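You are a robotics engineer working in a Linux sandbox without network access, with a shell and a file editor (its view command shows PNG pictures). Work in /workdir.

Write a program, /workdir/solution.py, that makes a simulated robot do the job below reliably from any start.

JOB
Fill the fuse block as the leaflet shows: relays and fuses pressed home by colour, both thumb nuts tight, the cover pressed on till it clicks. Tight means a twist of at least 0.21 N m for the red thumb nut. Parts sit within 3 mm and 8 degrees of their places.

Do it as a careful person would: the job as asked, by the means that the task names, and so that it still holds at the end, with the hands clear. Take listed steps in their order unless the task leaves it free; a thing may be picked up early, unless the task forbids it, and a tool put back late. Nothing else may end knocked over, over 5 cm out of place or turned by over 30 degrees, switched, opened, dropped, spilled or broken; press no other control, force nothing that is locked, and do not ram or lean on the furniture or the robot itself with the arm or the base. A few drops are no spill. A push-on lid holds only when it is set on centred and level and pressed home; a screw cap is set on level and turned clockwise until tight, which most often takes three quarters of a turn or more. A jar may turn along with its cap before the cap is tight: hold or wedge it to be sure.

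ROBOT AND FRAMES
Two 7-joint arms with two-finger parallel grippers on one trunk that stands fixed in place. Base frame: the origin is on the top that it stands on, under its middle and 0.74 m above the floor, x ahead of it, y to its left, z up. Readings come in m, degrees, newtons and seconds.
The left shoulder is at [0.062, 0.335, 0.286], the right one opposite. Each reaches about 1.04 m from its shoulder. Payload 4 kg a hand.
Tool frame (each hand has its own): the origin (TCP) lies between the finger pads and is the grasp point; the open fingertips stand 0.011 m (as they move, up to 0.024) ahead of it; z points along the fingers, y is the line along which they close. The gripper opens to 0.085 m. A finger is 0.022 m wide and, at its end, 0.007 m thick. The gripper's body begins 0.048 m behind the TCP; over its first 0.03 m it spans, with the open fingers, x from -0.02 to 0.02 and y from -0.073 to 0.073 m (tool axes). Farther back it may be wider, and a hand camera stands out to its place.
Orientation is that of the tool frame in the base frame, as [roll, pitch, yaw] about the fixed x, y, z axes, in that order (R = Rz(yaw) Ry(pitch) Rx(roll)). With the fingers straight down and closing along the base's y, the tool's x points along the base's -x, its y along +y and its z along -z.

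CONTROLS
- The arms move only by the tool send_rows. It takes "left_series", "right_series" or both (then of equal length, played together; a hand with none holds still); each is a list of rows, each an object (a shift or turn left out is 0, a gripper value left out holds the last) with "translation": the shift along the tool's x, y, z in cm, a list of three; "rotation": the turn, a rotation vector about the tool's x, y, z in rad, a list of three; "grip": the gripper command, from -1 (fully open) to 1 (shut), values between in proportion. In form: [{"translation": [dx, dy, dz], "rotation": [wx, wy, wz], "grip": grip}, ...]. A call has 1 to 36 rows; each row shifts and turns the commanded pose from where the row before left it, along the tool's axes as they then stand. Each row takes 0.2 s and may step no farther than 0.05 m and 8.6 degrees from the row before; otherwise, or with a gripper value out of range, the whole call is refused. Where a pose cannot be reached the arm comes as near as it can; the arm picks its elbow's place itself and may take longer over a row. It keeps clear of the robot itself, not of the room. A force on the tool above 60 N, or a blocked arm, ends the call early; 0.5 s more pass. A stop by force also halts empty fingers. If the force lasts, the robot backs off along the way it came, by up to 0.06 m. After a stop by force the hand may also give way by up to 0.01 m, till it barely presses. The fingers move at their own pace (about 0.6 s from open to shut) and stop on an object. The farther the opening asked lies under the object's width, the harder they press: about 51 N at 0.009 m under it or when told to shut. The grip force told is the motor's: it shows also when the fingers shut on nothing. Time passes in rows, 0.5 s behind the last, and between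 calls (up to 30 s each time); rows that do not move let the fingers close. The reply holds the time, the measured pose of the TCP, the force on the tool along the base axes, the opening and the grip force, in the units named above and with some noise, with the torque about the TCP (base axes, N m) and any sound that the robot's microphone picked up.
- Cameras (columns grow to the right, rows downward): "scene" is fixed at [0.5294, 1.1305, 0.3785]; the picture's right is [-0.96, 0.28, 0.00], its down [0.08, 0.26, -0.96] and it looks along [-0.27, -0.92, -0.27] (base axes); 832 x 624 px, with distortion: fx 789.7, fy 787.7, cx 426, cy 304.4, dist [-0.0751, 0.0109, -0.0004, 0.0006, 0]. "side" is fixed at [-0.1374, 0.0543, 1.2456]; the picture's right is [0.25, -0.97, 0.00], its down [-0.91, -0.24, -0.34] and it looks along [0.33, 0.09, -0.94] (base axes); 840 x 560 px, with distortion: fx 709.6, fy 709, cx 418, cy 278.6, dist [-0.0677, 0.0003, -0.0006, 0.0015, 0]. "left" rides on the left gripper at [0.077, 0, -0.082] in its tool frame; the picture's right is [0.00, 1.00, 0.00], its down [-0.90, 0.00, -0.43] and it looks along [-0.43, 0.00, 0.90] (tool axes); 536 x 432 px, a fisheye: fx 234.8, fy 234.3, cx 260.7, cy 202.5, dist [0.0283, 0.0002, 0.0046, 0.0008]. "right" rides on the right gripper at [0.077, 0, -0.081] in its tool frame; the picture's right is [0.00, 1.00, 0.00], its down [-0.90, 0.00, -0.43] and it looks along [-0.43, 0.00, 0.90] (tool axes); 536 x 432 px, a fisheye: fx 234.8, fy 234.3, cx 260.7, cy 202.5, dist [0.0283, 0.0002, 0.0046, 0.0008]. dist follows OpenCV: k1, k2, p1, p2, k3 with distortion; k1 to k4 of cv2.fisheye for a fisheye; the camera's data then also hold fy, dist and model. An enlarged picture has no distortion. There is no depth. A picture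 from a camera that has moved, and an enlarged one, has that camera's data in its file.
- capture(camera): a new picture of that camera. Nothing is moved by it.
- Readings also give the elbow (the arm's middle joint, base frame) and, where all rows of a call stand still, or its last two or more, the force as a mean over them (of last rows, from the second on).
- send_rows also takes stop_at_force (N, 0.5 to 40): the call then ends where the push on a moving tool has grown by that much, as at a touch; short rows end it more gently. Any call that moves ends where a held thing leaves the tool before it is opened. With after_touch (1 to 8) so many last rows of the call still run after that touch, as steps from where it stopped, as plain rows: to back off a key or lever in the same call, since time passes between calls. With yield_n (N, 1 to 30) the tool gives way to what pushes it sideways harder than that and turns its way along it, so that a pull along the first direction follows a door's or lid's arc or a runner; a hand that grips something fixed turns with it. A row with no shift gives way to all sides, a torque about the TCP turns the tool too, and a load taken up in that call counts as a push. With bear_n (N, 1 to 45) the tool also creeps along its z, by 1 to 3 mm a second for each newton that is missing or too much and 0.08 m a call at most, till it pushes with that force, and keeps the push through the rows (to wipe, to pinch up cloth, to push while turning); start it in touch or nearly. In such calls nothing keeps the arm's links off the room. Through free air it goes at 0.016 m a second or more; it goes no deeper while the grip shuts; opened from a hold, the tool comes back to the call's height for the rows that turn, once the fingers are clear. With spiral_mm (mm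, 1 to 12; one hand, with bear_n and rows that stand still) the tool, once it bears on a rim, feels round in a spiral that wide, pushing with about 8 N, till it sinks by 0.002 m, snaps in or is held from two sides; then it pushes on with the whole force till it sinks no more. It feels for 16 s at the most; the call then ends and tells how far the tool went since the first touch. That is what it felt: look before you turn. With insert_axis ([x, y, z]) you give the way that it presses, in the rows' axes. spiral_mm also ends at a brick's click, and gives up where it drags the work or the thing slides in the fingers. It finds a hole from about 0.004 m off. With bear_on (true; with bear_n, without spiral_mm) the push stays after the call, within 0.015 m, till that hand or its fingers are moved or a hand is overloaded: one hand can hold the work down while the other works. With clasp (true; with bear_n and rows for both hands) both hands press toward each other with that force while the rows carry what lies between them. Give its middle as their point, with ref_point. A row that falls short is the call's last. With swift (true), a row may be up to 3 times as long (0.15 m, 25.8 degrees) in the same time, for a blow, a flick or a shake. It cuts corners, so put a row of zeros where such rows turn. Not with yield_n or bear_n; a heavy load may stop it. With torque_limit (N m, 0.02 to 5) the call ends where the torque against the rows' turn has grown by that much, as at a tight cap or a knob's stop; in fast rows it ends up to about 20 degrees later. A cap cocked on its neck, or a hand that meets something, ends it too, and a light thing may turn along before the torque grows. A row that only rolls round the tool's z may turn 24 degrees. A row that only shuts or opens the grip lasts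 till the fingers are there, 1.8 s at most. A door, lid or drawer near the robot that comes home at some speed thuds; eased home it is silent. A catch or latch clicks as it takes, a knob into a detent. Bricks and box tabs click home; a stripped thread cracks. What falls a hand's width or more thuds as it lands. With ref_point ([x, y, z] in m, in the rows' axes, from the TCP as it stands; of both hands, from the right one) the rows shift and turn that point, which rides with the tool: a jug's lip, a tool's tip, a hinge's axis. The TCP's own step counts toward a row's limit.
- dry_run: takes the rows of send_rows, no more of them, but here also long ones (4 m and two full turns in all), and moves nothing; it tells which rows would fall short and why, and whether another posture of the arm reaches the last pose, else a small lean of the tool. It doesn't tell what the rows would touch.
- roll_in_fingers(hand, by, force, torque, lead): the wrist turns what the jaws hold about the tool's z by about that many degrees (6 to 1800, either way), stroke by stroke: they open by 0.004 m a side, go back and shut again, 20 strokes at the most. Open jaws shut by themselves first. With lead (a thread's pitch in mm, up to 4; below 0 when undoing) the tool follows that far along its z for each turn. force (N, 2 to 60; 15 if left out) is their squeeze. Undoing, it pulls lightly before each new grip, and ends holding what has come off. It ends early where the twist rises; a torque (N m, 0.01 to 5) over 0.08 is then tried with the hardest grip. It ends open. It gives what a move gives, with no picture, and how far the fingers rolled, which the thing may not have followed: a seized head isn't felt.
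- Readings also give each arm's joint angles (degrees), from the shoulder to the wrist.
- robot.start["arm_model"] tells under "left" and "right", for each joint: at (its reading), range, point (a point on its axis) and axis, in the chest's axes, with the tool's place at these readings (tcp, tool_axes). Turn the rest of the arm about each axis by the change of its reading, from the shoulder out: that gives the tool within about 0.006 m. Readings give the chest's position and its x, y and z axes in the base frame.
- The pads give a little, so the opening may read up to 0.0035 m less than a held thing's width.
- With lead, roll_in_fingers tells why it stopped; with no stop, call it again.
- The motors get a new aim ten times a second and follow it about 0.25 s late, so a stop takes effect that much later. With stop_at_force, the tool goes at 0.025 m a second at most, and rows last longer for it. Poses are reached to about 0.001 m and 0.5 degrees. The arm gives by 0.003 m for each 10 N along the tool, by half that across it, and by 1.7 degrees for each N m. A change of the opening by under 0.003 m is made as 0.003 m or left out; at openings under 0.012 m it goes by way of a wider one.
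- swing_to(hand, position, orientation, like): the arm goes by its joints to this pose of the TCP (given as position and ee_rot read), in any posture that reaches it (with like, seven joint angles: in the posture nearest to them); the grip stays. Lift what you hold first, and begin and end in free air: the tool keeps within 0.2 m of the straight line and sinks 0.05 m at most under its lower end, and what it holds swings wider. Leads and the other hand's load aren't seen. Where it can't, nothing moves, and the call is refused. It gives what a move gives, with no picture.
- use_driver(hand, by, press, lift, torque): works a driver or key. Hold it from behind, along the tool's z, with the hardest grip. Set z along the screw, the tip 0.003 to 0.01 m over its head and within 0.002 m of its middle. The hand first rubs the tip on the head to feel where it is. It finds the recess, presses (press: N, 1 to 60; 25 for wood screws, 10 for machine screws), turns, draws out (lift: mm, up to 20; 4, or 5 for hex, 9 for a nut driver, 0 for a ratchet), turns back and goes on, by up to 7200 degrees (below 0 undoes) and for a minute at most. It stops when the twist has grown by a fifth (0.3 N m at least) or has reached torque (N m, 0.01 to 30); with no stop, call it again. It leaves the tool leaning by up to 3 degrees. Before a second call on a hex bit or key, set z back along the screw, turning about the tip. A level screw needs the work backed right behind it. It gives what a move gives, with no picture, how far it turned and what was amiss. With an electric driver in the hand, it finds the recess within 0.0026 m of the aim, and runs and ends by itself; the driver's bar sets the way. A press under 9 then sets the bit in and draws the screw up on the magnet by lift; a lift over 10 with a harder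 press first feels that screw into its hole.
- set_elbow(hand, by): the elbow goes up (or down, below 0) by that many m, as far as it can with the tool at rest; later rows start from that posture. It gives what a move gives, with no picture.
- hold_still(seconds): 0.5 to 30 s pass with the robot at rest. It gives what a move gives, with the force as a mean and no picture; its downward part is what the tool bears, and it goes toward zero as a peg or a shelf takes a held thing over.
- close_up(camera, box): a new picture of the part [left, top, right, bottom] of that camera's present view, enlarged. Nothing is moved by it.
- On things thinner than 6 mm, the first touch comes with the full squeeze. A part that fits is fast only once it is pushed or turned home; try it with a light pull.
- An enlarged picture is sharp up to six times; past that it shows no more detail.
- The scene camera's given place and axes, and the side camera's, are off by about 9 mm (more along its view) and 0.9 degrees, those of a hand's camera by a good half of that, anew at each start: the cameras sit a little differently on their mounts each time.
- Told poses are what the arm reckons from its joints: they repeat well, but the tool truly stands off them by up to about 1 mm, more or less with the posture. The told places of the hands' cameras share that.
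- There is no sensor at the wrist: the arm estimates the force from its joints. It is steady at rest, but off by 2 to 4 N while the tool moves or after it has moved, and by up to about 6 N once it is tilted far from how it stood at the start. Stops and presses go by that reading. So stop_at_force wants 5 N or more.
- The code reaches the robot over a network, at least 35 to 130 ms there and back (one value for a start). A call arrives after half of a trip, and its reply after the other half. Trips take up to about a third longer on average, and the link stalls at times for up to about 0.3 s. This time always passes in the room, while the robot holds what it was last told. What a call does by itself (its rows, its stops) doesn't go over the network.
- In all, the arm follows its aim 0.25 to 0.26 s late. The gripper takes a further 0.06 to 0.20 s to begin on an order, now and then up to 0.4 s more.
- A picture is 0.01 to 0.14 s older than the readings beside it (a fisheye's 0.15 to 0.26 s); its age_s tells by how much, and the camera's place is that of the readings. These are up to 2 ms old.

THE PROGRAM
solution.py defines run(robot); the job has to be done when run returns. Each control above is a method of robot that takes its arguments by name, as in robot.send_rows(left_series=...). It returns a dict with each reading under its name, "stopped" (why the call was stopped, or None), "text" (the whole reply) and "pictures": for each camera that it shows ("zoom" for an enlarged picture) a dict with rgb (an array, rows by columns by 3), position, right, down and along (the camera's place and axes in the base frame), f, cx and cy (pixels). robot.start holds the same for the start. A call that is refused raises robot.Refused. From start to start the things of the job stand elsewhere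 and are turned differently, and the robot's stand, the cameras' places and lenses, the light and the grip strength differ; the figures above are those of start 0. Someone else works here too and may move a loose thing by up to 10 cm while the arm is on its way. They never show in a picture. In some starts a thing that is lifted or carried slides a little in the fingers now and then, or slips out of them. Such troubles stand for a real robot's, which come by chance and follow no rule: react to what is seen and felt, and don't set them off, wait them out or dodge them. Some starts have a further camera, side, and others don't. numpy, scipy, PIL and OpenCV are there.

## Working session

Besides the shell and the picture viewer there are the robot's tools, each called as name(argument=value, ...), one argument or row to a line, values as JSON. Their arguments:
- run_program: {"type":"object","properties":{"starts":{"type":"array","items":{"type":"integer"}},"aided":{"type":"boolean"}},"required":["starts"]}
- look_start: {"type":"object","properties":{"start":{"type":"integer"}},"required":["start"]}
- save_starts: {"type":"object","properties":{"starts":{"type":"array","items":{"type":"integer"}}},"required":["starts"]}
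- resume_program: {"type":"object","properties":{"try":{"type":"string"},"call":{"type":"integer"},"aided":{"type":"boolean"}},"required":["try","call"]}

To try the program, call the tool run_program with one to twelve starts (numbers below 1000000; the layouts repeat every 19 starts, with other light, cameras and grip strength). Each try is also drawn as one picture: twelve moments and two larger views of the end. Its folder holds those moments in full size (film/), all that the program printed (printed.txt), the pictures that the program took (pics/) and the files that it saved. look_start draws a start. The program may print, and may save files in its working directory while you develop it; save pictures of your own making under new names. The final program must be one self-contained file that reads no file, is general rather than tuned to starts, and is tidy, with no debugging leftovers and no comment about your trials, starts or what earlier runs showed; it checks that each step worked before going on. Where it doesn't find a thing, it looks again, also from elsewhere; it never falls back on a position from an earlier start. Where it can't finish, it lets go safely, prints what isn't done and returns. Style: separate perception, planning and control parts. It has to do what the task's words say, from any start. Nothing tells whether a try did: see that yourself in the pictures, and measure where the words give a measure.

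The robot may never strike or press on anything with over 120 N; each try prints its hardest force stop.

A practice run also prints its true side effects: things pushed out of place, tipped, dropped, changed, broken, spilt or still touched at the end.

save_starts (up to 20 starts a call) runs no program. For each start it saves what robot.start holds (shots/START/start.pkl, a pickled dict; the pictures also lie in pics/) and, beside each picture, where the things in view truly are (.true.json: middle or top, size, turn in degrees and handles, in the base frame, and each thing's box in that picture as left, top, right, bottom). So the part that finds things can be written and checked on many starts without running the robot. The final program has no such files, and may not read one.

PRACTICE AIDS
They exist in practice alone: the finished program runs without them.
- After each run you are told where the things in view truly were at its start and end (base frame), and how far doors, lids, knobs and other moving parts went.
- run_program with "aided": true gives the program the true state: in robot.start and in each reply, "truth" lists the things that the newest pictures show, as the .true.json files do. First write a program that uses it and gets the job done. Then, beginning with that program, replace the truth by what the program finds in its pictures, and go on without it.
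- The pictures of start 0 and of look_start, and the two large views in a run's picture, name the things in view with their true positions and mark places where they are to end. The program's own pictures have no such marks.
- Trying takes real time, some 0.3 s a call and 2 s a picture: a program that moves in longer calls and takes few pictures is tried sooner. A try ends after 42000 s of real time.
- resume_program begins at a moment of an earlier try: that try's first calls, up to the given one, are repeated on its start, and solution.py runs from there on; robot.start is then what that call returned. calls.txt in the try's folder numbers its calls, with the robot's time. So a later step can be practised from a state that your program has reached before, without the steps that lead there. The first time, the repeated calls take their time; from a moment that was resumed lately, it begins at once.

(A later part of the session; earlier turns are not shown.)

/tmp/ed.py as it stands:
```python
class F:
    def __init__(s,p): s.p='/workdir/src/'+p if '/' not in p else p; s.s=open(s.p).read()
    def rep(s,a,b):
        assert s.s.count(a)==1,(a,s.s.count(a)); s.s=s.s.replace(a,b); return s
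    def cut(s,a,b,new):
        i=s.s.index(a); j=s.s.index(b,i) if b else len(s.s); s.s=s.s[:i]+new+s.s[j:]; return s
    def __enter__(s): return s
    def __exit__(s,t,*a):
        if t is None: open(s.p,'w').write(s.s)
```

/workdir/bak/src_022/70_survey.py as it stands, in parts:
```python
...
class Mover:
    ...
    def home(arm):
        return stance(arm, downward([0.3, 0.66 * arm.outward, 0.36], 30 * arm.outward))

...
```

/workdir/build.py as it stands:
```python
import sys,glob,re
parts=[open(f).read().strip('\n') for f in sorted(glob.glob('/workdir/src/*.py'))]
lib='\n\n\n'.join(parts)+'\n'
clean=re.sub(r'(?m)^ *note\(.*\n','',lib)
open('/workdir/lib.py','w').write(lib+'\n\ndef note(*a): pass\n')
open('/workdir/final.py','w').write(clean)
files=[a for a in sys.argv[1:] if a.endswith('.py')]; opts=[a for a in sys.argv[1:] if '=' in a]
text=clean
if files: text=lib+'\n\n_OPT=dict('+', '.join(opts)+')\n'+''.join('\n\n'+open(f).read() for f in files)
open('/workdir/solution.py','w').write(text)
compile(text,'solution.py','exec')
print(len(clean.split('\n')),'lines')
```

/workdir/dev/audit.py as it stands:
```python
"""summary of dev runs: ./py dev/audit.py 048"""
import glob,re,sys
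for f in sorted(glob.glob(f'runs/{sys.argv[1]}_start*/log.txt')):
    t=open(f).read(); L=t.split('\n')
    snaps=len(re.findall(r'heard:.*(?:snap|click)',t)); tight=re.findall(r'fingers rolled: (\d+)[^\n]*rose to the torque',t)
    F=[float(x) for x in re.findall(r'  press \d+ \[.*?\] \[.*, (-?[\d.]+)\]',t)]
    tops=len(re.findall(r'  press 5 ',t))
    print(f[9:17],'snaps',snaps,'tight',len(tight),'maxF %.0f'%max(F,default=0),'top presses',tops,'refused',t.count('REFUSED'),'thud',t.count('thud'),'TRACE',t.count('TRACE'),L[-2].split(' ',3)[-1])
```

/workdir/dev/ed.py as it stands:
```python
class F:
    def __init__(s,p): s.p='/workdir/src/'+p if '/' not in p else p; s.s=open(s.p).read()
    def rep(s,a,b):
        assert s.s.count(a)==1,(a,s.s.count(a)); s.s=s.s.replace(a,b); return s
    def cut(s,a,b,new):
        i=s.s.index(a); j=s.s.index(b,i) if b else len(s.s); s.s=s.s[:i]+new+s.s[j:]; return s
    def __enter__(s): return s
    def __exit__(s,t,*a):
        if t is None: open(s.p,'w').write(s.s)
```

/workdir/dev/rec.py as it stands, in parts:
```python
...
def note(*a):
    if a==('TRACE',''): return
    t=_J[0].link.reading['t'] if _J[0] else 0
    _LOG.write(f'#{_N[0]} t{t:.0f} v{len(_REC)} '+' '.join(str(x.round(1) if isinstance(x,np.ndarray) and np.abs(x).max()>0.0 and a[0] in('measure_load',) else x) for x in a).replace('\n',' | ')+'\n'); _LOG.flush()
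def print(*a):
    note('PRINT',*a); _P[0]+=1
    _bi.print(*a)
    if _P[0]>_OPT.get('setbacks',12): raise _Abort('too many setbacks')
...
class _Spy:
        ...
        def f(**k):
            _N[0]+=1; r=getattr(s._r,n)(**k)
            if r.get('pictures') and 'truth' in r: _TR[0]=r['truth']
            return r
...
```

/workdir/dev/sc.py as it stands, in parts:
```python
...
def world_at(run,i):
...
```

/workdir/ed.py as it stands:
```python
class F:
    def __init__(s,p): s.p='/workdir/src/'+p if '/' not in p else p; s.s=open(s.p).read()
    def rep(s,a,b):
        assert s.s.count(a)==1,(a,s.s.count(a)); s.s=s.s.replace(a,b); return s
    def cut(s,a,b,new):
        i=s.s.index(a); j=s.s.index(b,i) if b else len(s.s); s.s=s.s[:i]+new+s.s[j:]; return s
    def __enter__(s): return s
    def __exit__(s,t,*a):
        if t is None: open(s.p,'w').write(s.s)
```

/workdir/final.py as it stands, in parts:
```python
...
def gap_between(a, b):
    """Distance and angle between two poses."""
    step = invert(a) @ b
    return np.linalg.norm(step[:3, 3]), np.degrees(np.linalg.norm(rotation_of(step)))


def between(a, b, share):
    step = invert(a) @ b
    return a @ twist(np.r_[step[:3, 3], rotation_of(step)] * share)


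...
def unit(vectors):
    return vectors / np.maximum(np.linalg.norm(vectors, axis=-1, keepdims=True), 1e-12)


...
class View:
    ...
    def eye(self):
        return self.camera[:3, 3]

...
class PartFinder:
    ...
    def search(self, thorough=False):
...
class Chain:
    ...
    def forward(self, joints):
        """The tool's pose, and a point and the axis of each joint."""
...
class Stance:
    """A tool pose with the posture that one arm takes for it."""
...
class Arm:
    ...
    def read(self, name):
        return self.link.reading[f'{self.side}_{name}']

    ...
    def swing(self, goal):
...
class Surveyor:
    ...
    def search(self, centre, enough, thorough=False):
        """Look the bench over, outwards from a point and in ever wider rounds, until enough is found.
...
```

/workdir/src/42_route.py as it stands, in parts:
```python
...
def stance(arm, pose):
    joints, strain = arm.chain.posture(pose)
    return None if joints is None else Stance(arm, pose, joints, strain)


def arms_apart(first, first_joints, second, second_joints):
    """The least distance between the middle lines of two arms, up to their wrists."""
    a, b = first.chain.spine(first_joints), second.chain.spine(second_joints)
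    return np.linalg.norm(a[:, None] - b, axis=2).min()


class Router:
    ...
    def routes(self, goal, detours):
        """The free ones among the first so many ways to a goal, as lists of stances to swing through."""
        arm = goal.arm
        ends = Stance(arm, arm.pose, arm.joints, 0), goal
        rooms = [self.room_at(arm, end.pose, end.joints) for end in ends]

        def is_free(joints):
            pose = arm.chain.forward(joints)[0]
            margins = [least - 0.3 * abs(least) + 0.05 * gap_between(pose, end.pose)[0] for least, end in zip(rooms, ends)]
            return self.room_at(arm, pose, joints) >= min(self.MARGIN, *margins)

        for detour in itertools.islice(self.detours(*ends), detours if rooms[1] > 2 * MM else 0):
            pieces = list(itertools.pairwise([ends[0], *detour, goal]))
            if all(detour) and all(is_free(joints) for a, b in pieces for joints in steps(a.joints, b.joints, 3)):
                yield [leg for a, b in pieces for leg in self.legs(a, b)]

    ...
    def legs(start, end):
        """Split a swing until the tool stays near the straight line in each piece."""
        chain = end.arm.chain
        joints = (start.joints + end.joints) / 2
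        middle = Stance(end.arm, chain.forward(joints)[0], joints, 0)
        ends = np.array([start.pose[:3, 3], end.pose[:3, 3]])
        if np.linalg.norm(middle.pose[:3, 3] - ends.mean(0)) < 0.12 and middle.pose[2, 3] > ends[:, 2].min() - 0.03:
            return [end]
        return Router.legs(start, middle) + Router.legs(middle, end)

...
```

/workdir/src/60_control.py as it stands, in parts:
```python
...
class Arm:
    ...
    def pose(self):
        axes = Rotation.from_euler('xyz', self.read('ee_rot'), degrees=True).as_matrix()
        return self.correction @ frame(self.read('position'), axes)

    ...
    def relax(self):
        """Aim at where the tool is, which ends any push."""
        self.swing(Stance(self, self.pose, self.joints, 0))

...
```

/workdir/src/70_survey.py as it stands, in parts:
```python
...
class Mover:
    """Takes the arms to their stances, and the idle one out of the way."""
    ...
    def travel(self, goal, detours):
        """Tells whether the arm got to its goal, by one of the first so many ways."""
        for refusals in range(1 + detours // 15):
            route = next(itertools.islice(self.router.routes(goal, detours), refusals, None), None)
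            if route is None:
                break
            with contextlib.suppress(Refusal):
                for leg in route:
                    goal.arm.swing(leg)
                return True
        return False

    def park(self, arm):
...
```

```bash
cd /workdir && cat > dev/t_swing.py <<'E'
def _test(J):
    L,R=J.arms; rb=J.link.robot
    R.correction=np.eye(4); R.offsets=np.zeros(7); R.aim=R.pose
    def to(a,q):
        q=np.array(q,float); P=a.chain.forward(q)[0]
        try: a.swing(Stance(a,P,q,0)); return 'ok w %.3f'%a.opening+' t%.1f'%J.link.reading['t']
        except Setback as e: return 'NO '+str(e)[-50:]
    goal=np.array([16,31,0,119,-74,45,-44.]); s=R.joints
    note('start',s,R.opening,L.joints)
    rng=np.random.default_rng(1)
    gs=[goal,goal]+[s+(goal-s)*k for k in (0.9,0.7,0.5,0.3)]+[np.r_[goal[:6],j] for j in (105,60,20,-10,-80,-140)]+[np.r_[s[:6],j] for j in (-44,-140)]+[goal-[0,k,0,0,0,0,0] for k in (3,10,20)]
    for g in gs:
        r=to(R,g); note(np.round(g),r)
        if r[:2]=='ok': note('   back',to(R,s))
        if R.opening<0.01: break
E
python build.py dev/rec.py dev/t_swing.py "resume=('058_start212',251)"; grep -n "snapshot" runs/058_start212/log.txt | sed -n 7,10p
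```

```text
2781 lines
84:#227 t738 v47 snapshot seat 6 real 907
98:#251 t773 v51 snapshot seat 7 real 949
107:#271 t813 v53 snapshot seat 7 real 990
110:#343 t948 v77 snapshot seat 7 real 1207
```

resume_program(
  try="058_start212",
  call=263,
  aided=true,
)

```text
start 212: the program ran to its end; ended at 797 s after 1 calls; force stops 0; side effects: fb relay2 is still touched; picture: runs/060_start212/film.png
truly, at the start (base frame, m): main fuse middle [0.333, -0.156, 0.028], turned -90.0 degrees; black plug-in relay middle [0.383, -0.072, 0.025], turned -90.0 degrees; grey plug-in relay middle [0.417, 0.085, 0.014], turned 153.0 degrees; green plug-in relay middle [0.383, -0.12, 0.025], turned -90.0 degrees; black plug-in relay middle [0.383, -0.168, 0.025], turned -90.0 degrees; grey plug-in relay middle [0.383, -0.024, 0.025], turned -90.0 degrees; orange maxi fuse middle [0.325, -0.056, 0.023], turned -90.0 degrees; blue maxi fuse middle [0.325, 0.028, 0.023], turned -90.0 degrees; green maxi fuse middle [0.325, -0.098, 0.023], turned -90.0 degrees; red maxi fuse middle [0.325, -0.014, 0.023], turned -90.0 degrees; red blade fuse middle [0.269, -0.055, 0.021], turned -90.0 degrees; blue blade fuse middle [0.137, 0.128, 0.002], turned -174.0 degrees; beige blade fuse middle [0.09, -0.099, 0.002], turned 114.0 degrees; yellow blade fuse middle [0.131, 0.036, 0.002], turned 21.0 degrees; blue blade fuse middle [0.196, -0.113, 0.002], turned 176.0 degrees; green blade fuse middle [0.174, -0.018, 0.002], turned -175.0 degrees
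truly, at the end (base frame, m): main fuse middle [0.276, 0.159, 0.045], turned -90.0 degrees; black plug-in relay middle [0.359, 0.336, 0.055], turned -90.0 degrees; grey plug-in relay middle [0.417, 0.085, 0.081], turned -98.0 degrees; green plug-in relay middle [0.359, 0.24, 0.055], turned -90.0 degrees; black plug-in relay middle [0.359, 0.192, 0.055], turned -90.0 degrees; grey plug-in relay middle [0.359, 0.288, 0.055], turned -90.0 degrees; orange maxi fuse middle [0.325, -0.056, 0.023], turned -90.0 degrees; blue maxi fuse middle [0.325, 0.028, 0.023], turned -90.0 degrees; green maxi fuse middle [0.325, -0.098, 0.023], turned -90.0 degrees; red maxi fuse middle [0.325, -0.014, 0.023], turned -90.0 degrees; red blade fuse middle [0.269, -0.055, 0.021], turned -90.0 degrees; blue blade fuse middle [0.137, 0.128, 0.002], turned -174.0 degrees; beige blade fuse middle [0.09, -0.099, 0.002], turned 114.0 degrees; yellow blade fuse middle [0.131, 0.036, 0.002], turned 21.0 degrees; blue blade fuse middle [0.196, -0.113, 0.002], turned 176.0 degrees; green blade fuse middle [0.174, -0.018, 0.002], turned -175.0 degrees
Traceback (most recent call last):
  File "solution.py", line 2899, in run
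    try: (globals().get('_test') or Job.do)(J)
         ~~~~~~~~~~~~~~~~~~~~~~~~~~~~~~~~~~^^^
  File "solution.py", line 2920, in _test
    r=to(R,g); note(np.round(g),r)
               ~~~~^^^^^^^^^^^^^^^
  File "solution.py", line 2802, in note
    if a==('TRACE',''): return
       ^^^^^^^^^^^^^^^
ValueError: The truth value of an array with more than one element is ambiguous. Use a.any() or a.all()
```

```bash
cd /workdir && sed -i "s/note(np.round(g),r)/note('goal',str(np.round(g)),r)/" dev/t_swing.py && python build.py dev/rec.py dev/t_swing.py "resume=('058_start212',251)" && cut -c1-200 runs/060_start212/log.txt | head -5
```

```text
2781 lines
#251 t797 v0 start [ 48.2  43.4  -0.2  80.4   0.1  56.3 105. ] 0.028 [-52.3  13.1   2.6  81.6  -0.7  85.6  24.7]
#252 t797 v0     REFUSED right [ 0.416 -0.008  0.155] [ 16.  31.   0. 119. -74.  45. -44.] swing_to was refused: it found no way there; nothing moved
#252 t797 v0 CRASH Traceback (most recent call last): |   File "solution.py", line 2899, in run |     try: (globals().get('_test') or Job.do)(J) |          ~~~~~~~~~~~~~~~~~~~~~~~~~~~~~~~~~~^^^ |   Fi
#252 t797 v0 END real 671 cpu 1
```

resume_program(
  try="058_start212",
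  call=263,
  aided=true,
)

```text
start 212: the program ran to its end; ended at 909 s after 26 calls; force stops 0; side effects: fb relay2 is still touched; picture: runs/061_start212/film.png
truly, at the start (base frame, m): main fuse middle [0.333, -0.156, 0.028], turned -90.0 degrees; black plug-in relay middle [0.383, -0.072, 0.025], turned -90.0 degrees; grey plug-in relay middle [0.417, 0.085, 0.014], turned 153.0 degrees; green plug-in relay middle [0.383, -0.12, 0.025], turned -90.0 degrees; black plug-in relay middle [0.383, -0.168, 0.025], turned -90.0 degrees; grey plug-in relay middle [0.383, -0.024, 0.025], turned -90.0 degrees; orange maxi fuse middle [0.325, -0.056, 0.023], turned -90.0 degrees; blue maxi fuse middle [0.325, 0.028, 0.023], turned -90.0 degrees; green maxi fuse middle [0.325, -0.098, 0.023], turned -90.0 degrees; red maxi fuse middle [0.325, -0.014, 0.023], turned -90.0 degrees; red blade fuse middle [0.269, -0.055, 0.021], turned -90.0 degrees; blue blade fuse middle [0.137, 0.128, 0.002], turned -174.0 degrees; beige blade fuse middle [0.09, -0.099, 0.002], turned 114.0 degrees; yellow blade fuse middle [0.131, 0.036, 0.002], turned 21.0 degrees; blue blade fuse middle [0.196, -0.113, 0.002], turned 176.0 degrees; green blade fuse middle [0.174, -0.018, 0.002], turned -175.0 degrees
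truly, at the end (base frame, m): main fuse middle [0.276, 0.159, 0.045], turned -90.0 degrees; black plug-in relay middle [0.359, 0.336, 0.055], turned -90.0 degrees; grey plug-in relay middle [0.417, 0.086, 0.077], turned 148.0 degrees; green plug-in relay middle [0.359, 0.24, 0.055], turned -90.0 degrees; black plug-in relay middle [0.359, 0.192, 0.055], turned -90.0 degrees; grey plug-in relay middle [0.359, 0.288, 0.055], turned -90.0 degrees; orange maxi fuse middle [0.325, -0.056, 0.023], turned -90.0 degrees; blue maxi fuse middle [0.325, 0.028, 0.023], turned -90.0 degrees; green maxi fuse middle [0.325, -0.098, 0.023], turned -90.0 degrees; red maxi fuse middle [0.325, -0.014, 0.023], turned -90.0 degrees; red blade fuse middle [0.269, -0.055, 0.021], turned -90.0 degrees; blue blade fuse middle [0.137, 0.128, 0.002], turned -174.0 degrees; beige blade fuse middle [0.09, -0.099, 0.002], turned 114.0 degrees; yellow blade fuse middle [0.131, 0.036, 0.002], turned 21.0 degrees; blue blade fuse middle [0.196, -0.113, 0.002], turned 176.0 degrees; green blade fuse middle [0.174, -0.018, 0.002], turned -175.0 degrees
```

```bash
cd /workdir && python build.py && cut -c1-160 runs/061_start212/log.txt | grep -v REFUSED
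```

```text
2781 lines
#251 t797 v0 start [ 48.2  43.4  -0.2  80.4   0.1  56.3 105. ] 0.028 [-52.3  13.1   2.6  81.6  -0.7  85.6  24.7]
#252 t797 v0 goal [ 16.  31.   0. 119. -74.  45. -44.] NO  was refused: it found no way there; nothing moved
#253 t797 v0 goal [ 16.  31.   0. 119. -74.  45. -44.] NO  was refused: it found no way there; nothing moved
#254 t806 v0 goal [ 19.  32.  -0. 115. -67.  46. -29.] ok w 0.028 t806.3
#255 t806 v0    back NO  was refused: it found no way there; nothing moved
#256 t809 v0 goal [ 26.  35.  -0. 107. -52.  48.   1.] ok w 0.028 t808.7
#257 t815 v0    back ok w 0.028 t815.4
#258 t820 v0 goal [ 32.  37.  -0. 100. -37.  51.  30.] ok w 0.028 t820.1
#259 t825 v0    back ok w 0.028 t824.8
#260 t828 v0 goal [ 39.  40.  -0.  92. -22.  53.  60.] ok w 0.028 t827.9
#261 t831 v0    back ok w 0.028 t831.0
#262 t835 v0 goal [ 16.  31.   0. 119. -74.  45. 105.] ok w 0.028 t835.4
#263 t840 v0    back ok w 0.028 t839.8
#264 t845 v0 goal [ 16.  31.   0. 119. -74.  45.  60.] ok w 0.028 t845.3
#265 t851 v0    back ok w 0.028 t850.8
#266 t858 v0 goal [ 16.  31.   0. 119. -74.  45.  20.] ok w 0.028 t858.0
#267 t865 v0    back ok w 0.028 t865.2
#268 t865 v0 goal [ 16.  31.   0. 119. -74.  45. -10.] NO  was refused: it found no way there; nothing moved
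#269 t865 v0 goal [ 16.  31.   0. 119. -74.  45. -80.] NO  was refused: it found no way there; nothing moved
#270 t865 v0 goal [  16.   31.    0.  119.  -74.   45. -140.] NO  was refused: it found no way there; nothing moved
#271 t874 v0 goal [ 48.  43.  -0.  80.   0.  56. -44.] ok w 0.028 t873.8
#272 t882 v0    back ok w 0.028 t882.1
#273 t895 v0 goal [  48.   43.   -0.   80.    0.   56. -140.] ok w 0.028 t895.1
#274 t908 v0    back ok w 0.028 t908.2
#275 t908 v0 goal [ 16.  28.   0. 119. -74.  45. -44.] NO  was refused: it found no way there; nothing moved
#276 t908 v0 goal [ 16.  21.   0. 119. -74.  45. -44.] NO  was refused: it found no way there; nothing moved
#277 t908 v0 goal [ 16.  11.   0. 119. -74.  45. -44.] NO  was refused: it found no way there; nothing moved
#277 t908 v0 END real 121 cpu 1
```

```bash
cd /workdir && cat > /tmp/ref2.py <<'E'
from dev.sc import *
L,R,sc,d=world_at('058_start212',52)
s=np.array([48.2,43.4,-0.2,80.4,0.1,56.3,105.]); goal=np.array([16,31,0,119,-74,45,-44.])
g9=s+(goal-s)*.9
tests=[(s,goal,0),(s,g9,1),(g9,s,0),(g9,s+(goal-s)*.7,1),(s+(goal-s)*.7,s,1)]+[(s,np.r_[goal[:6],j],j>0) for j in (105,60,20,-10,-80,-140)]+[(np.r_[goal[:6],j],s,1) for j in (105,60,20)]+[(s,goal-[0,k,0,0,0,0,0],0) for k in (3,10,20)]
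for a,b,ok in tests:
    Ps=[R.chain.forward(a+(b-a)*t)[0] for t in np.linspace(0,1,41)]
    u=Ps[0][2,:3]; v=Ps[-1][2,:3]
    t0=[np.degrees(np.arccos(np.clip(P[2,:3]@u,-1,1))) for P in Ps]
    t1=[np.degrees(np.arccos(np.clip(P[2,:3]@v,-1,1))) for P in Ps]
    geo=max(gap_between(P,between(Ps[0],Ps[-1],t))[1] for P,t in zip(Ps,np.linspace(0,1,41)))
    n=unit(Ps[-1][:3,3]-Ps[0][:3,3]); dev=max(np.linalg.norm(np.cross(P[:3,3]-Ps[0][:3,3],n)) for P in Ps)
    sink=min(Ps[0][2,3],Ps[-1][2,3])-min(P[2,3] for P in Ps)
    print('ok' if ok else 'NO',np.round(a[4:]),np.round(b[4:]),'tilt from start max %.0f end %.0f | from end max %.0f | geo %.0f turn %.0f dev %.3f sink %.3f'%(max(t0),t0[-1],max(t1),geo,gap_between(Ps[0],Ps[-1])[1],dev,sink))
E
./py /tmp/ref2.py
```

```text
NO [  0.  56. 105.] [-74.  45. -44.] tilt from start max 45 end 45 | from end max 57 | geo 178 turn 122 dev 0.047 sink 0.004
ok [  0.  56. 105.] [-67.  46. -29.] tilt from start max 42 end 42 | from end max 51 | geo 178 turn 145 dev 0.040 sink 0.004
NO [-67.  46. -29.] [  0.  56. 105.] tilt from start max 51 end 42 | from end max 42 | geo 178 turn 145 dev 0.040 sink 0.004
ok [-67.  46. -29.] [-52.  48.   1.] tilt from start max 24 end 24 | from end max 24 | geo 1 turn 49 dev 0.001 sink 0.000
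ok [-52.  48.   1.] [  0.  56. 105.] tilt from start max 39 end 36 | from end max 36 | geo 9 turn 167 dev 0.023 sink 0.004
ok [  0.  56. 105.] [-74.  45. 105.] tilt from start max 45 end 45 | from end max 45 | geo 6 turn 102 dev 0.047 sink 0.004
ok [  0.  56. 105.] [-74.  45.  60.] tilt from start max 45 end 45 | from end max 45 | geo 3 turn 143 dev 0.047 sink 0.004
ok [  0.  56. 105.] [-74.  45.  20.] tilt from start max 45 end 45 | from end max 47 | geo 8 turn 180 dev 0.047 sink 0.004
NO [  0.  56. 105.] [-74.  45. -10.] tilt from start max 45 end 45 | from end max 52 | geo 178 turn 153 dev 0.047 sink 0.004
NO [  0.  56. 105.] [-74.  45. -80.] tilt from start max 45 end 45 | from end max 62 | geo 178 turn 90 dev 0.047 sink 0.004
NO [  0.  56. 105.] [ -74.   45. -140.] tilt from start max 45 end 45 | from end max 69 | geo 178 turn 49 dev 0.047 sink 0.004
ok [-74.  45. 105.] [  0.  56. 105.] tilt from start max 45 end 45 | from end max 45 | geo 6 turn 102 dev 0.047 sink 0.004
ok [-74.  45.  60.] [  0.  56. 105.] tilt from start max 45 end 45 | from end max 45 | geo 3 turn 143 dev 0.047 sink 0.004
ok [-74.  45.  20.] [  0.  56. 105.] tilt from start max 47 end 45 | from end max 45 | geo 8 turn 180 dev 0.047 sink 0.004
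NO [  0.  56. 105.] [-74.  45. -44.] tilt from start max 46 end 46 | from end max 58 | geo 178 turn 123 dev 0.045 sink 0.001
NO [  0.  56. 105.] [-74.  45. -44.] tilt from start max 48 end 48 | from end max 60 | geo 179 turn 126 dev 0.041 sink 0.000
NO [  0.  56. 105.] [-74.  45. -44.] tilt from start max 53 end 53 | from end max 64 | geo 180 turn 131 dev 0.036 sink 0.000
```

```bash
cd /workdir && ./py - <<'E'
from ed import F
with F('42_route.py') as f:
    f.rep('''def arms_apart(''','''def present(arm):
    return Stance(arm, arm.pose, arm.joints, 0)


def halfway(start, end):
    """The stance in the middle of a swing."""
    joints = (start.joints + end.joints) / 2
    return Stance(end.arm, end.arm.chain.forward(joints)[0], joints, 0)


def arms_apart(''')
    f.rep("ends = Stance(arm, arm.pose, arm.joints, 0), goal","ends = present(arm), goal")
    f.rep('''        chain = end.arm.chain
        joints = (start.joints + end.joints) / 2
        middle = Stance(end.arm, chain.forward(joints)[0], joints, 0)
        ends = np.array([start.pose[:3, 3], end.pose[:3, 3]])
''','''        middle, ends = halfway(start, end), np.array([start.pose[:3, 3], end.pose[:3, 3]])
''')
with F('60_control.py') as f:
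    f.rep("self.swing(Stance(self, self.pose, self.joints, 0))","self.swing(present(self))")
with F('70_survey.py') as f:
    f.rep('''                    goal.arm.swing(leg)
                return True
        return False
''','''                    self.take_leg(leg)
                return True
        return False

    def take_leg(self, leg):
        """Swing to a stance. A long swing that is refused, as it may be with a load, is made in halves."""
        try:
            leg.arm.swing(leg)
        except Refusal:
            if leg.travel < 40:
                raise
            self.take_leg(halfway(present(leg.arm), leg))
            self.take_leg(leg)
''')
E
cat >> dev/rec.py <<'E'
_park=Mover.park
def _rec_park(self,arm):
    if arm.load and arm.home.travel>10: note('PARK LOADED',arm.side)
    return _park(self,arm)
Mover.park=_rec_park
E
python build.py dev/rec.py setbacks=25 tmax=4500; grep -n "present\b" src/*.py | cut -c1-140
```

```text
2798 lines
src/42_route.py:48:def present(arm):
src/42_route.py:82:        ends = present(arm), goal
src/60_control.py:102:        self.swing(present(self))
src/70_survey.py:44:            self.take_leg(halfway(present(leg.arm), leg))
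```

run_program(
  starts=[212,199,203,204],
  aided=true,
)

```text
start 212: the program ran to its end; ended at 1825 s after 819 calls; force stops 0; side effects: none; picture: runs/062_start212/film.png
truly, at the start (base frame, m): main fuse middle [0.333, -0.156, 0.028], turned -90.0 degrees; black plug-in relay middle [0.383, -0.072, 0.025], turned -90.0 degrees; grey plug-in relay middle [0.417, 0.085, 0.014], turned 153.0 degrees; green plug-in relay middle [0.383, -0.12, 0.025], turned -90.0 degrees; black plug-in relay middle [0.383, -0.168, 0.025], turned -90.0 degrees; grey plug-in relay middle [0.383, -0.024, 0.025], turned -90.0 degrees; orange maxi fuse middle [0.325, -0.056, 0.023], turned -90.0 degrees; blue maxi fuse middle [0.325, 0.028, 0.023], turned -90.0 degrees; green maxi fuse middle [0.325, -0.098, 0.023], turned -90.0 degrees; red maxi fuse middle [0.325, -0.014, 0.023], turned -90.0 degrees; red blade fuse middle [0.269, -0.055, 0.021], turned -90.0 degrees; blue blade fuse middle [0.137, 0.128, 0.002], turned -174.0 degrees; beige blade fuse middle [0.09, -0.099, 0.002], turned 114.0 degrees; yellow blade fuse middle [0.131, 0.036, 0.002], turned 21.0 degrees; blue blade fuse middle [0.196, -0.113, 0.002], turned 176.0 degrees; green blade fuse middle [0.174, -0.018, 0.002], turned -175.0 degrees
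truly, at the end (base frame, m): main fuse middle [0.276, 0.159, 0.045], turned -90.0 degrees; black plug-in relay middle [0.359, 0.336, 0.055], turned -90.0 degrees; grey plug-in relay middle [0.359, 0.144, 0.055], turned -89.0 degrees; green plug-in relay middle [0.359, 0.24, 0.055], turned -90.0 degrees; black plug-in relay middle [0.359, 0.192, 0.055], turned -90.0 degrees; grey plug-in relay middle [0.359, 0.288, 0.055], turned -90.0 degrees; orange maxi fuse middle [0.3, 0.343, 0.054], turned 90.0 degrees; blue maxi fuse middle [0.3, 0.304, 0.054], turned 90.0 degrees; green maxi fuse middle [0.3, 0.265, 0.054], turned -90.0 degrees; red maxi fuse middle [0.3, 0.226, 0.054], turned -90.0 degrees; red blade fuse middle [0.263, 0.349, 0.046], turned 90.0 degrees; blue blade fuse middle [0.263, 0.245, 0.046], turned 90.0 degrees; beige blade fuse middle [0.263, 0.297, 0.046], turned 90.0 degrees; yellow blade fuse middle [0.263, 0.271, 0.046], turned 90.0 degrees; blue blade fuse middle [0.263, 0.323, 0.046], turned 90.0 degrees; green blade fuse middle [0.263, 0.219, 0.046], turned 90.0 degrees
blue maxi fuse (60 A): the right arm was stopped: stopped (right hand): the held thing left the tool; the commanded pose is now the measured one
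red blade fuse (10 A): the red blade fuse has slipped out of the right hand
The fuse block is filled and covered.

start 199: the program ran to its end; ended at 2198 s after 929 calls; force stops 0; side effects: none; picture: runs/062_start199/film.png
truly, at the start (base frame, m): main fuse middle [0.202, -0.175, 0.028], turned -85.0 degrees; black plug-in relay middle [0.464, -0.073, 0.014], turned 99.0 degrees; grey plug-in relay middle [0.359, 0.023, 0.014], turned -167.0 degrees; green plug-in relay middle [0.375, -0.138, 0.014], turned 111.0 degrees; black plug-in relay middle [0.289, -0.268, 0.014], turned -137.0 degrees; grey plug-in relay middle [0.292, -0.055, 0.014], turned -158.0 degrees; orange maxi fuse middle [0.186, -0.076, 0.023], turned -85.0 degrees; blue maxi fuse middle [0.332, 0.09, 0.004], turned -21.0 degrees; green maxi fuse middle [0.189, -0.117, 0.023], turned -85.0 degrees; red maxi fuse middle [0.182, -0.034, 0.023], turned -85.0 degrees; red blade fuse middle [0.13, -0.079, 0.021], turned -85.0 degrees; blue blade fuse middle [0.199, 0.086, 0.002], turned 24.0 degrees; beige blade fuse middle [0.135, -0.137, 0.021], turned -85.0 degrees; yellow blade fuse middle [0.125, -0.022, 0.021], turned -85.0 degrees; blue blade fuse middle [0.132, -0.108, 0.021], turned -85.0 degrees; green blade fuse middle [0.127, -0.05, 0.021], turned -85.0 degrees
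truly, at the end (base frame, m): main fuse middle [0.177, 0.158, 0.045], turned -90.0 degrees; black plug-in relay middle [0.259, 0.336, 0.055], turned -90.0 degrees; grey plug-in relay middle [0.259, 0.288, 0.056], turned -90.0 degrees; green plug-in relay middle [0.259, 0.24, 0.055], turned -91.0 degrees; black plug-in relay middle [0.259, 0.192, 0.055], turned -90.0 degrees; grey plug-in relay middle [0.259, 0.144, 0.055], turned -90.0 degrees; orange maxi fuse middle [0.2, 0.343, 0.054], turned 90.0 degrees; blue maxi fuse middle [0.2, 0.304, 0.054], turned 90.0 degrees; green maxi fuse middle [0.2, 0.265, 0.054], turned 90.0 degrees; red maxi fuse middle [0.2, 0.226, 0.054], turned -90.0 degrees; red blade fuse middle [0.163, 0.349, 0.047], turned 90.0 degrees; blue blade fuse middle [0.163, 0.245, 0.046], turned -90.0 degrees; beige blade fuse middle [0.163, 0.297, 0.047], turned 90.0 degrees; yellow blade fuse middle [0.163, 0.271, 0.046], turned -90.0 degrees; blue blade fuse middle [0.163, 0.323, 0.046], turned 90.0 degrees; green blade fuse middle [0.163, 0.219, 0.046], turned -90.0 degrees
The fuse block is filled and covered.

start 203: the program ran to its end; ended at 1874 s after 822 calls; force stops 0; side effects: none; picture: runs/062_start203/film.png
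truly, at the start (base frame, m): main fuse middle [0.333, -0.456, 0.028], turned -90.0 degrees; black plug-in relay middle [0.383, -0.372, 0.025], turned -90.0 degrees; grey plug-in relay middle [0.442, -0.263, 0.014], turned 61.0 degrees; green plug-in relay middle [0.383, -0.42, 0.025], turned -90.0 degrees; black plug-in relay middle [0.469, -0.547, 0.014], turned 25.0 degrees; grey plug-in relay middle [0.383, -0.324, 0.025], turned -90.0 degrees; orange maxi fuse middle [0.325, -0.356, 0.023], turned -90.0 degrees; blue maxi fuse middle [0.325, -0.272, 0.023], turned -90.0 degrees; green maxi fuse middle [0.325, -0.398, 0.023], turned -90.0 degrees; red maxi fuse middle [0.325, -0.314, 0.023], turned -90.0 degrees; red blade fuse middle [0.135, -0.297, 0.002], turned -164.0 degrees; blue blade fuse middle [0.165, -0.185, 0.002], turned 44.0 degrees; beige blade fuse middle [0.269, -0.413, 0.021], turned -90.0 degrees; yellow blade fuse middle [0.219, -0.269, 0.002], turned 60.0 degrees; blue blade fuse middle [0.19, -0.409, 0.002], turned 112.0 degrees; green blade fuse middle [0.129, -0.246, 0.002], turned 28.0 degrees
truly, at the end (base frame, m): main fuse middle [0.277, -0.141, 0.045], turned -90.0 degrees; black plug-in relay middle [0.359, 0.036, 0.055], turned -90.0 degrees; grey plug-in relay middle [0.359, -0.156, 0.055], turned -90.0 degrees; green plug-in relay middle [0.359, -0.06, 0.055], turned -90.0 degrees; black plug-in relay middle [0.359, -0.108, 0.055], turned -90.0 degrees; grey plug-in relay middle [0.359, -0.012, 0.056], turned -90.0 degrees; orange maxi fuse middle [0.3, 0.043, 0.054], turned -90.0 degrees; blue maxi fuse middle [0.3, 0.004, 0.054], turned -90.0 degrees; green maxi fuse middle [0.3, -0.035, 0.054], turned 90.0 degrees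; red maxi fuse middle [0.3, -0.074, 0.054], turned -90.0 degrees; red blade fuse middle [0.263, 0.049, 0.046], turned 90.0 degrees; blue blade fuse middle [0.263, 0.023, 0.046], turned 90.0 degrees; beige blade fuse middle [0.263, -0.003, 0.046], turned -90.0 degrees; yellow blade fuse middle [0.263, -0.029, 0.046], turned 90.0 degrees; blue blade fuse middle [0.263, -0.055, 0.046], turned 90.0 degrees; green blade fuse middle [0.263, -0.081, 0.046], turned 90.0 degrees
black cover (top): the black cover is no longer where it was
The fuse block is filled and covered.

start 204: the program ran to its end; ended at 1721 s after 792 calls; force stops 0; side effects: none; picture: runs/062_start204/film.png
truly, at the start (base frame, m): main fuse middle [0.333, -0.156, 0.028], turned -90.0 degrees; black plug-in relay middle [0.383, -0.072, 0.025], turned -90.0 degrees; grey plug-in relay middle [0.476, -0.036, 0.014], turned 162.0 degrees; green plug-in relay middle [0.383, -0.12, 0.025], turned -90.0 degrees; black plug-in relay middle [0.311, -0.241, 0.014], turned 24.0 degrees; grey plug-in relay middle [0.383, -0.024, 0.025], turned -90.0 degrees; orange maxi fuse middle [0.325, -0.056, 0.023], turned -90.0 degrees; blue maxi fuse middle [0.348, 0.082, 0.004], turned -77.0 degrees; green maxi fuse middle [0.325, -0.098, 0.023], turned -90.0 degrees; red maxi fuse middle [0.325, -0.014, 0.023], turned -90.0 degrees; red blade fuse middle [0.15, 0.065, 0.002], turned -156.0 degrees; blue blade fuse middle [0.118, 0.185, 0.002], turned 9.0 degrees; beige blade fuse middle [0.269, -0.113, 0.021], turned -90.0 degrees; yellow blade fuse middle [0.211, 0.09, 0.002], turned -25.0 degrees; blue blade fuse middle [0.099, 0.027, 0.002], turned 31.0 degrees; green blade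 fuse middle [0.269, -0.026, 0.021], turned -90.0 degrees
truly, at the end (base frame, m): main fuse middle [0.277, 0.158, 0.045], turned -90.0 degrees; black plug-in relay middle [0.359, 0.336, 0.055], turned -90.0 degrees; grey plug-in relay middle [0.359, 0.144, 0.055], turned -90.0 degrees; green plug-in relay middle [0.359, 0.24, 0.055], turned -90.0 degrees; black plug-in relay middle [0.359, 0.192, 0.055], turned -90.0 degrees; grey plug-in relay middle [0.359, 0.288, 0.055], turned -90.0 degrees; orange maxi fuse middle [0.3, 0.343, 0.054], turned -90.0 degrees; blue maxi fuse middle [0.3, 0.304, 0.054], turned 90.0 degrees; green maxi fuse middle [0.3, 0.265, 0.054], turned -90.0 degrees; red maxi fuse middle [0.3, 0.226, 0.054], turned -90.0 degrees; red blade fuse middle [0.263, 0.349, 0.047], turned 90.0 degrees; blue blade fuse middle [0.263, 0.323, 0.046], turned -90.0 degrees; beige blade fuse middle [0.263, 0.297, 0.046], turned -90.0 degrees; yellow blade fuse middle [0.263, 0.271, 0.046], turned 90.0 degrees; blue blade fuse middle [0.263, 0.245, 0.046], turned 90.0 degrees; green blade fuse middle [0.263, 0.219, 0.046], turned -90.0 degrees
The fuse block is filled and covered.
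```

```bash
cd /workdir && python build.py && mkdir -p bak/src_062 && cp src/* bak/src_062/ && for d in runs/062_*; do echo $d refused $(grep -c REFUSED $d/log.txt) parked $(grep -c "PARK LOADED" $d/log.txt); done; grep -h "REFUSED\|PARK" runs/062_*/log.txt | cut -c1-110; ./py dev/audit.py 062 | cut -c1-200
```

```text
2798 lines
runs/062_start199 refused 5 parked 0
runs/062_start203 refused 1 parked 0
runs/062_start204 refused 1 parked 0
runs/062_start212 refused 4 parked 0
#245 t791 v50     REFUSED left [0.42  0.001 0.148] [ 17.  32.   0. 119. -76.  44. 138.] swing_to was refused: 
#360 t1046 v72     REFUSED left [ 0.42  -0.008  0.158] [ 18.  31.   0. 118. -75.  44. -45.] swing_to was refus
#393 t1103 v78 pick_for == grey relay (SPARK): left pass at [ 0.291 -0.05   0.014] q0.86 up -0.00 lean 0 gripc
#425 t1180 v85 line_up SPARK right lean 0 block None
#603 t1525 v114     REFUSED left [0.163 0.362 0.143] [-84.  33. -20. 135. -11.  60. 163.] swing_to was refused
#605 t1535 v114     REFUSED left [0.163 0.362 0.143] [-84.  33. -20. 135. -11.  60. 163.] swing_to was refused
#737 t1804 v134     REFUSED right [0.163 0.266 0.146] [ 51.  55. -59.  76.  51.  65. 157.] swing_to was refuse
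#308 t931 v62 pick_for == grey relay (SPARK): right pass at [ 0.439 -0.268  0.014] q0.87 up -0.00 lean 0 gripc
#341 t993 v69 line_up SPARK left lean 0 block None
#522 t1316 v98     REFUSED left [ 0.29  -0.079  0.22 ] [  54.   14.   -0.  112.  -17.   33. -155.] swing_to wa
#315 t886 v65 pick_for == grey relay (SPARK): left pass at [ 0.481 -0.038  0.014] q0.72 up 0.00 lean 0 gripcos
#348 t953 v72 line_up SPARK right lean 0 block None
#700 t1576 v133     REFUSED left [0.42  0.02  0.142] [ 14.  33.   0. 120. -76.  45. 141.] swing_to was refused
#254 t778 v52 pick_for == grey relay (SPARK): right pass at [0.421 0.082 0.014] q0.78 up -0.00 lean 0 gripcost
#267 t802 v54     REFUSED right [ 0.422 -0.013  0.154] [ 16.  31.   0. 119. -74.  45. -43.] swing_to was refus
#286 t840 v59 line_up SPARK left lean 0 block None
#297 t866 v62 line_up SPARK left lean 0 block None
#507 t1234 v100     REFUSED left [0.421 0.02  0.142] [ 14.  33.   0. 120. -76.  45. 141.] swing_to was refused
#607 t1424 v116     REFUSED left [0.421 0.02  0.142] [ 14.  33.   0. 120. -76.  45. -39.] swing_to was refused
#608 t1424 v116     REFUSED left [0.291 0.007 0.15 ] [ 36.  20.  -3. 122. -35.  35.  52.] swing_to was refused
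start199 snaps 16 tight 2 maxF 45 top presses 0 refused 5 thud 0 TRACE 0 END real 2094 cpu 219
start203 snaps 16 tight 2 maxF 42 top presses 0 refused 1 thud 0 TRACE 0 END real 1828 cpu 269
start204 snaps 16 tight 2 maxF 51 top presses 0 refused 1 thud 0 TRACE 0 END real 1630 cpu 165
start212 snaps 16 tight 2 maxF 47 top presses 0 refused 4 thud 1 TRACE 0 END real 1674 cpu 155
```

```bash
cd /workdir && cat > dev/tidy.py <<'E'
"""names defined but never used, long lines, leftovers in the clean build"""
import ast,re,collections
t=open('/workdir/final.py').read(); tree=ast.parse(t)
words=collections.Counter(re.findall(r'[A-Za-z_]\w*',t))
defs=set()
for n in ast.walk(tree):
    if isinstance(n,(ast.FunctionDef,ast.ClassDef)): defs.add(n.name)
    elif isinstance(n,ast.Name) and isinstance(n.ctx,ast.Store): defs.add(n.id)
    elif isinstance(n,ast.Attribute) and isinstance(n.ctx,ast.Store): defs.add(n.attr)
    elif isinstance(n,ast.alias): defs.add((n.asname or n.name).split('.')[0])
print('used once:',sorted(d for d in defs if words[d]<2))
for f in ast.walk(tree):
    if isinstance(f,ast.FunctionDef):
        st={n.id for n in ast.walk(f) if isinstance(n,ast.Name) and isinstance(n.ctx,ast.Store)}|{a.arg for a in f.args.args}
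        ld={n.id for n in ast.walk(f) if isinstance(n,ast.Name) and isinstance(n.ctx,ast.Load)}
        if st-ld-{'_','self'}: print('unused in',f.name,st-ld-{'_','self'})
print('long:',[i+1 for i,l in enumerate(t.split('\n')) if len(l)>130])
print('leftovers:',[(i+1,l.strip()[:70]) for i,l in enumerate(t.split('\n')) if re.search(r'\bnote\(|truth|open\(|pickle|debug|TODO|start \d|\btrial|imwrite|aided',l)])
E
./py dev/tidy.py
```

```text
used once: ['run']
long: []
leftovers: []
```

```bash
cd /workdir && python build.py && cmp solution.py final.py && md5sum solution.py
```

```text
2798 lines
f751191b1ecc526b9224e9ee6e276503  solution.py
```

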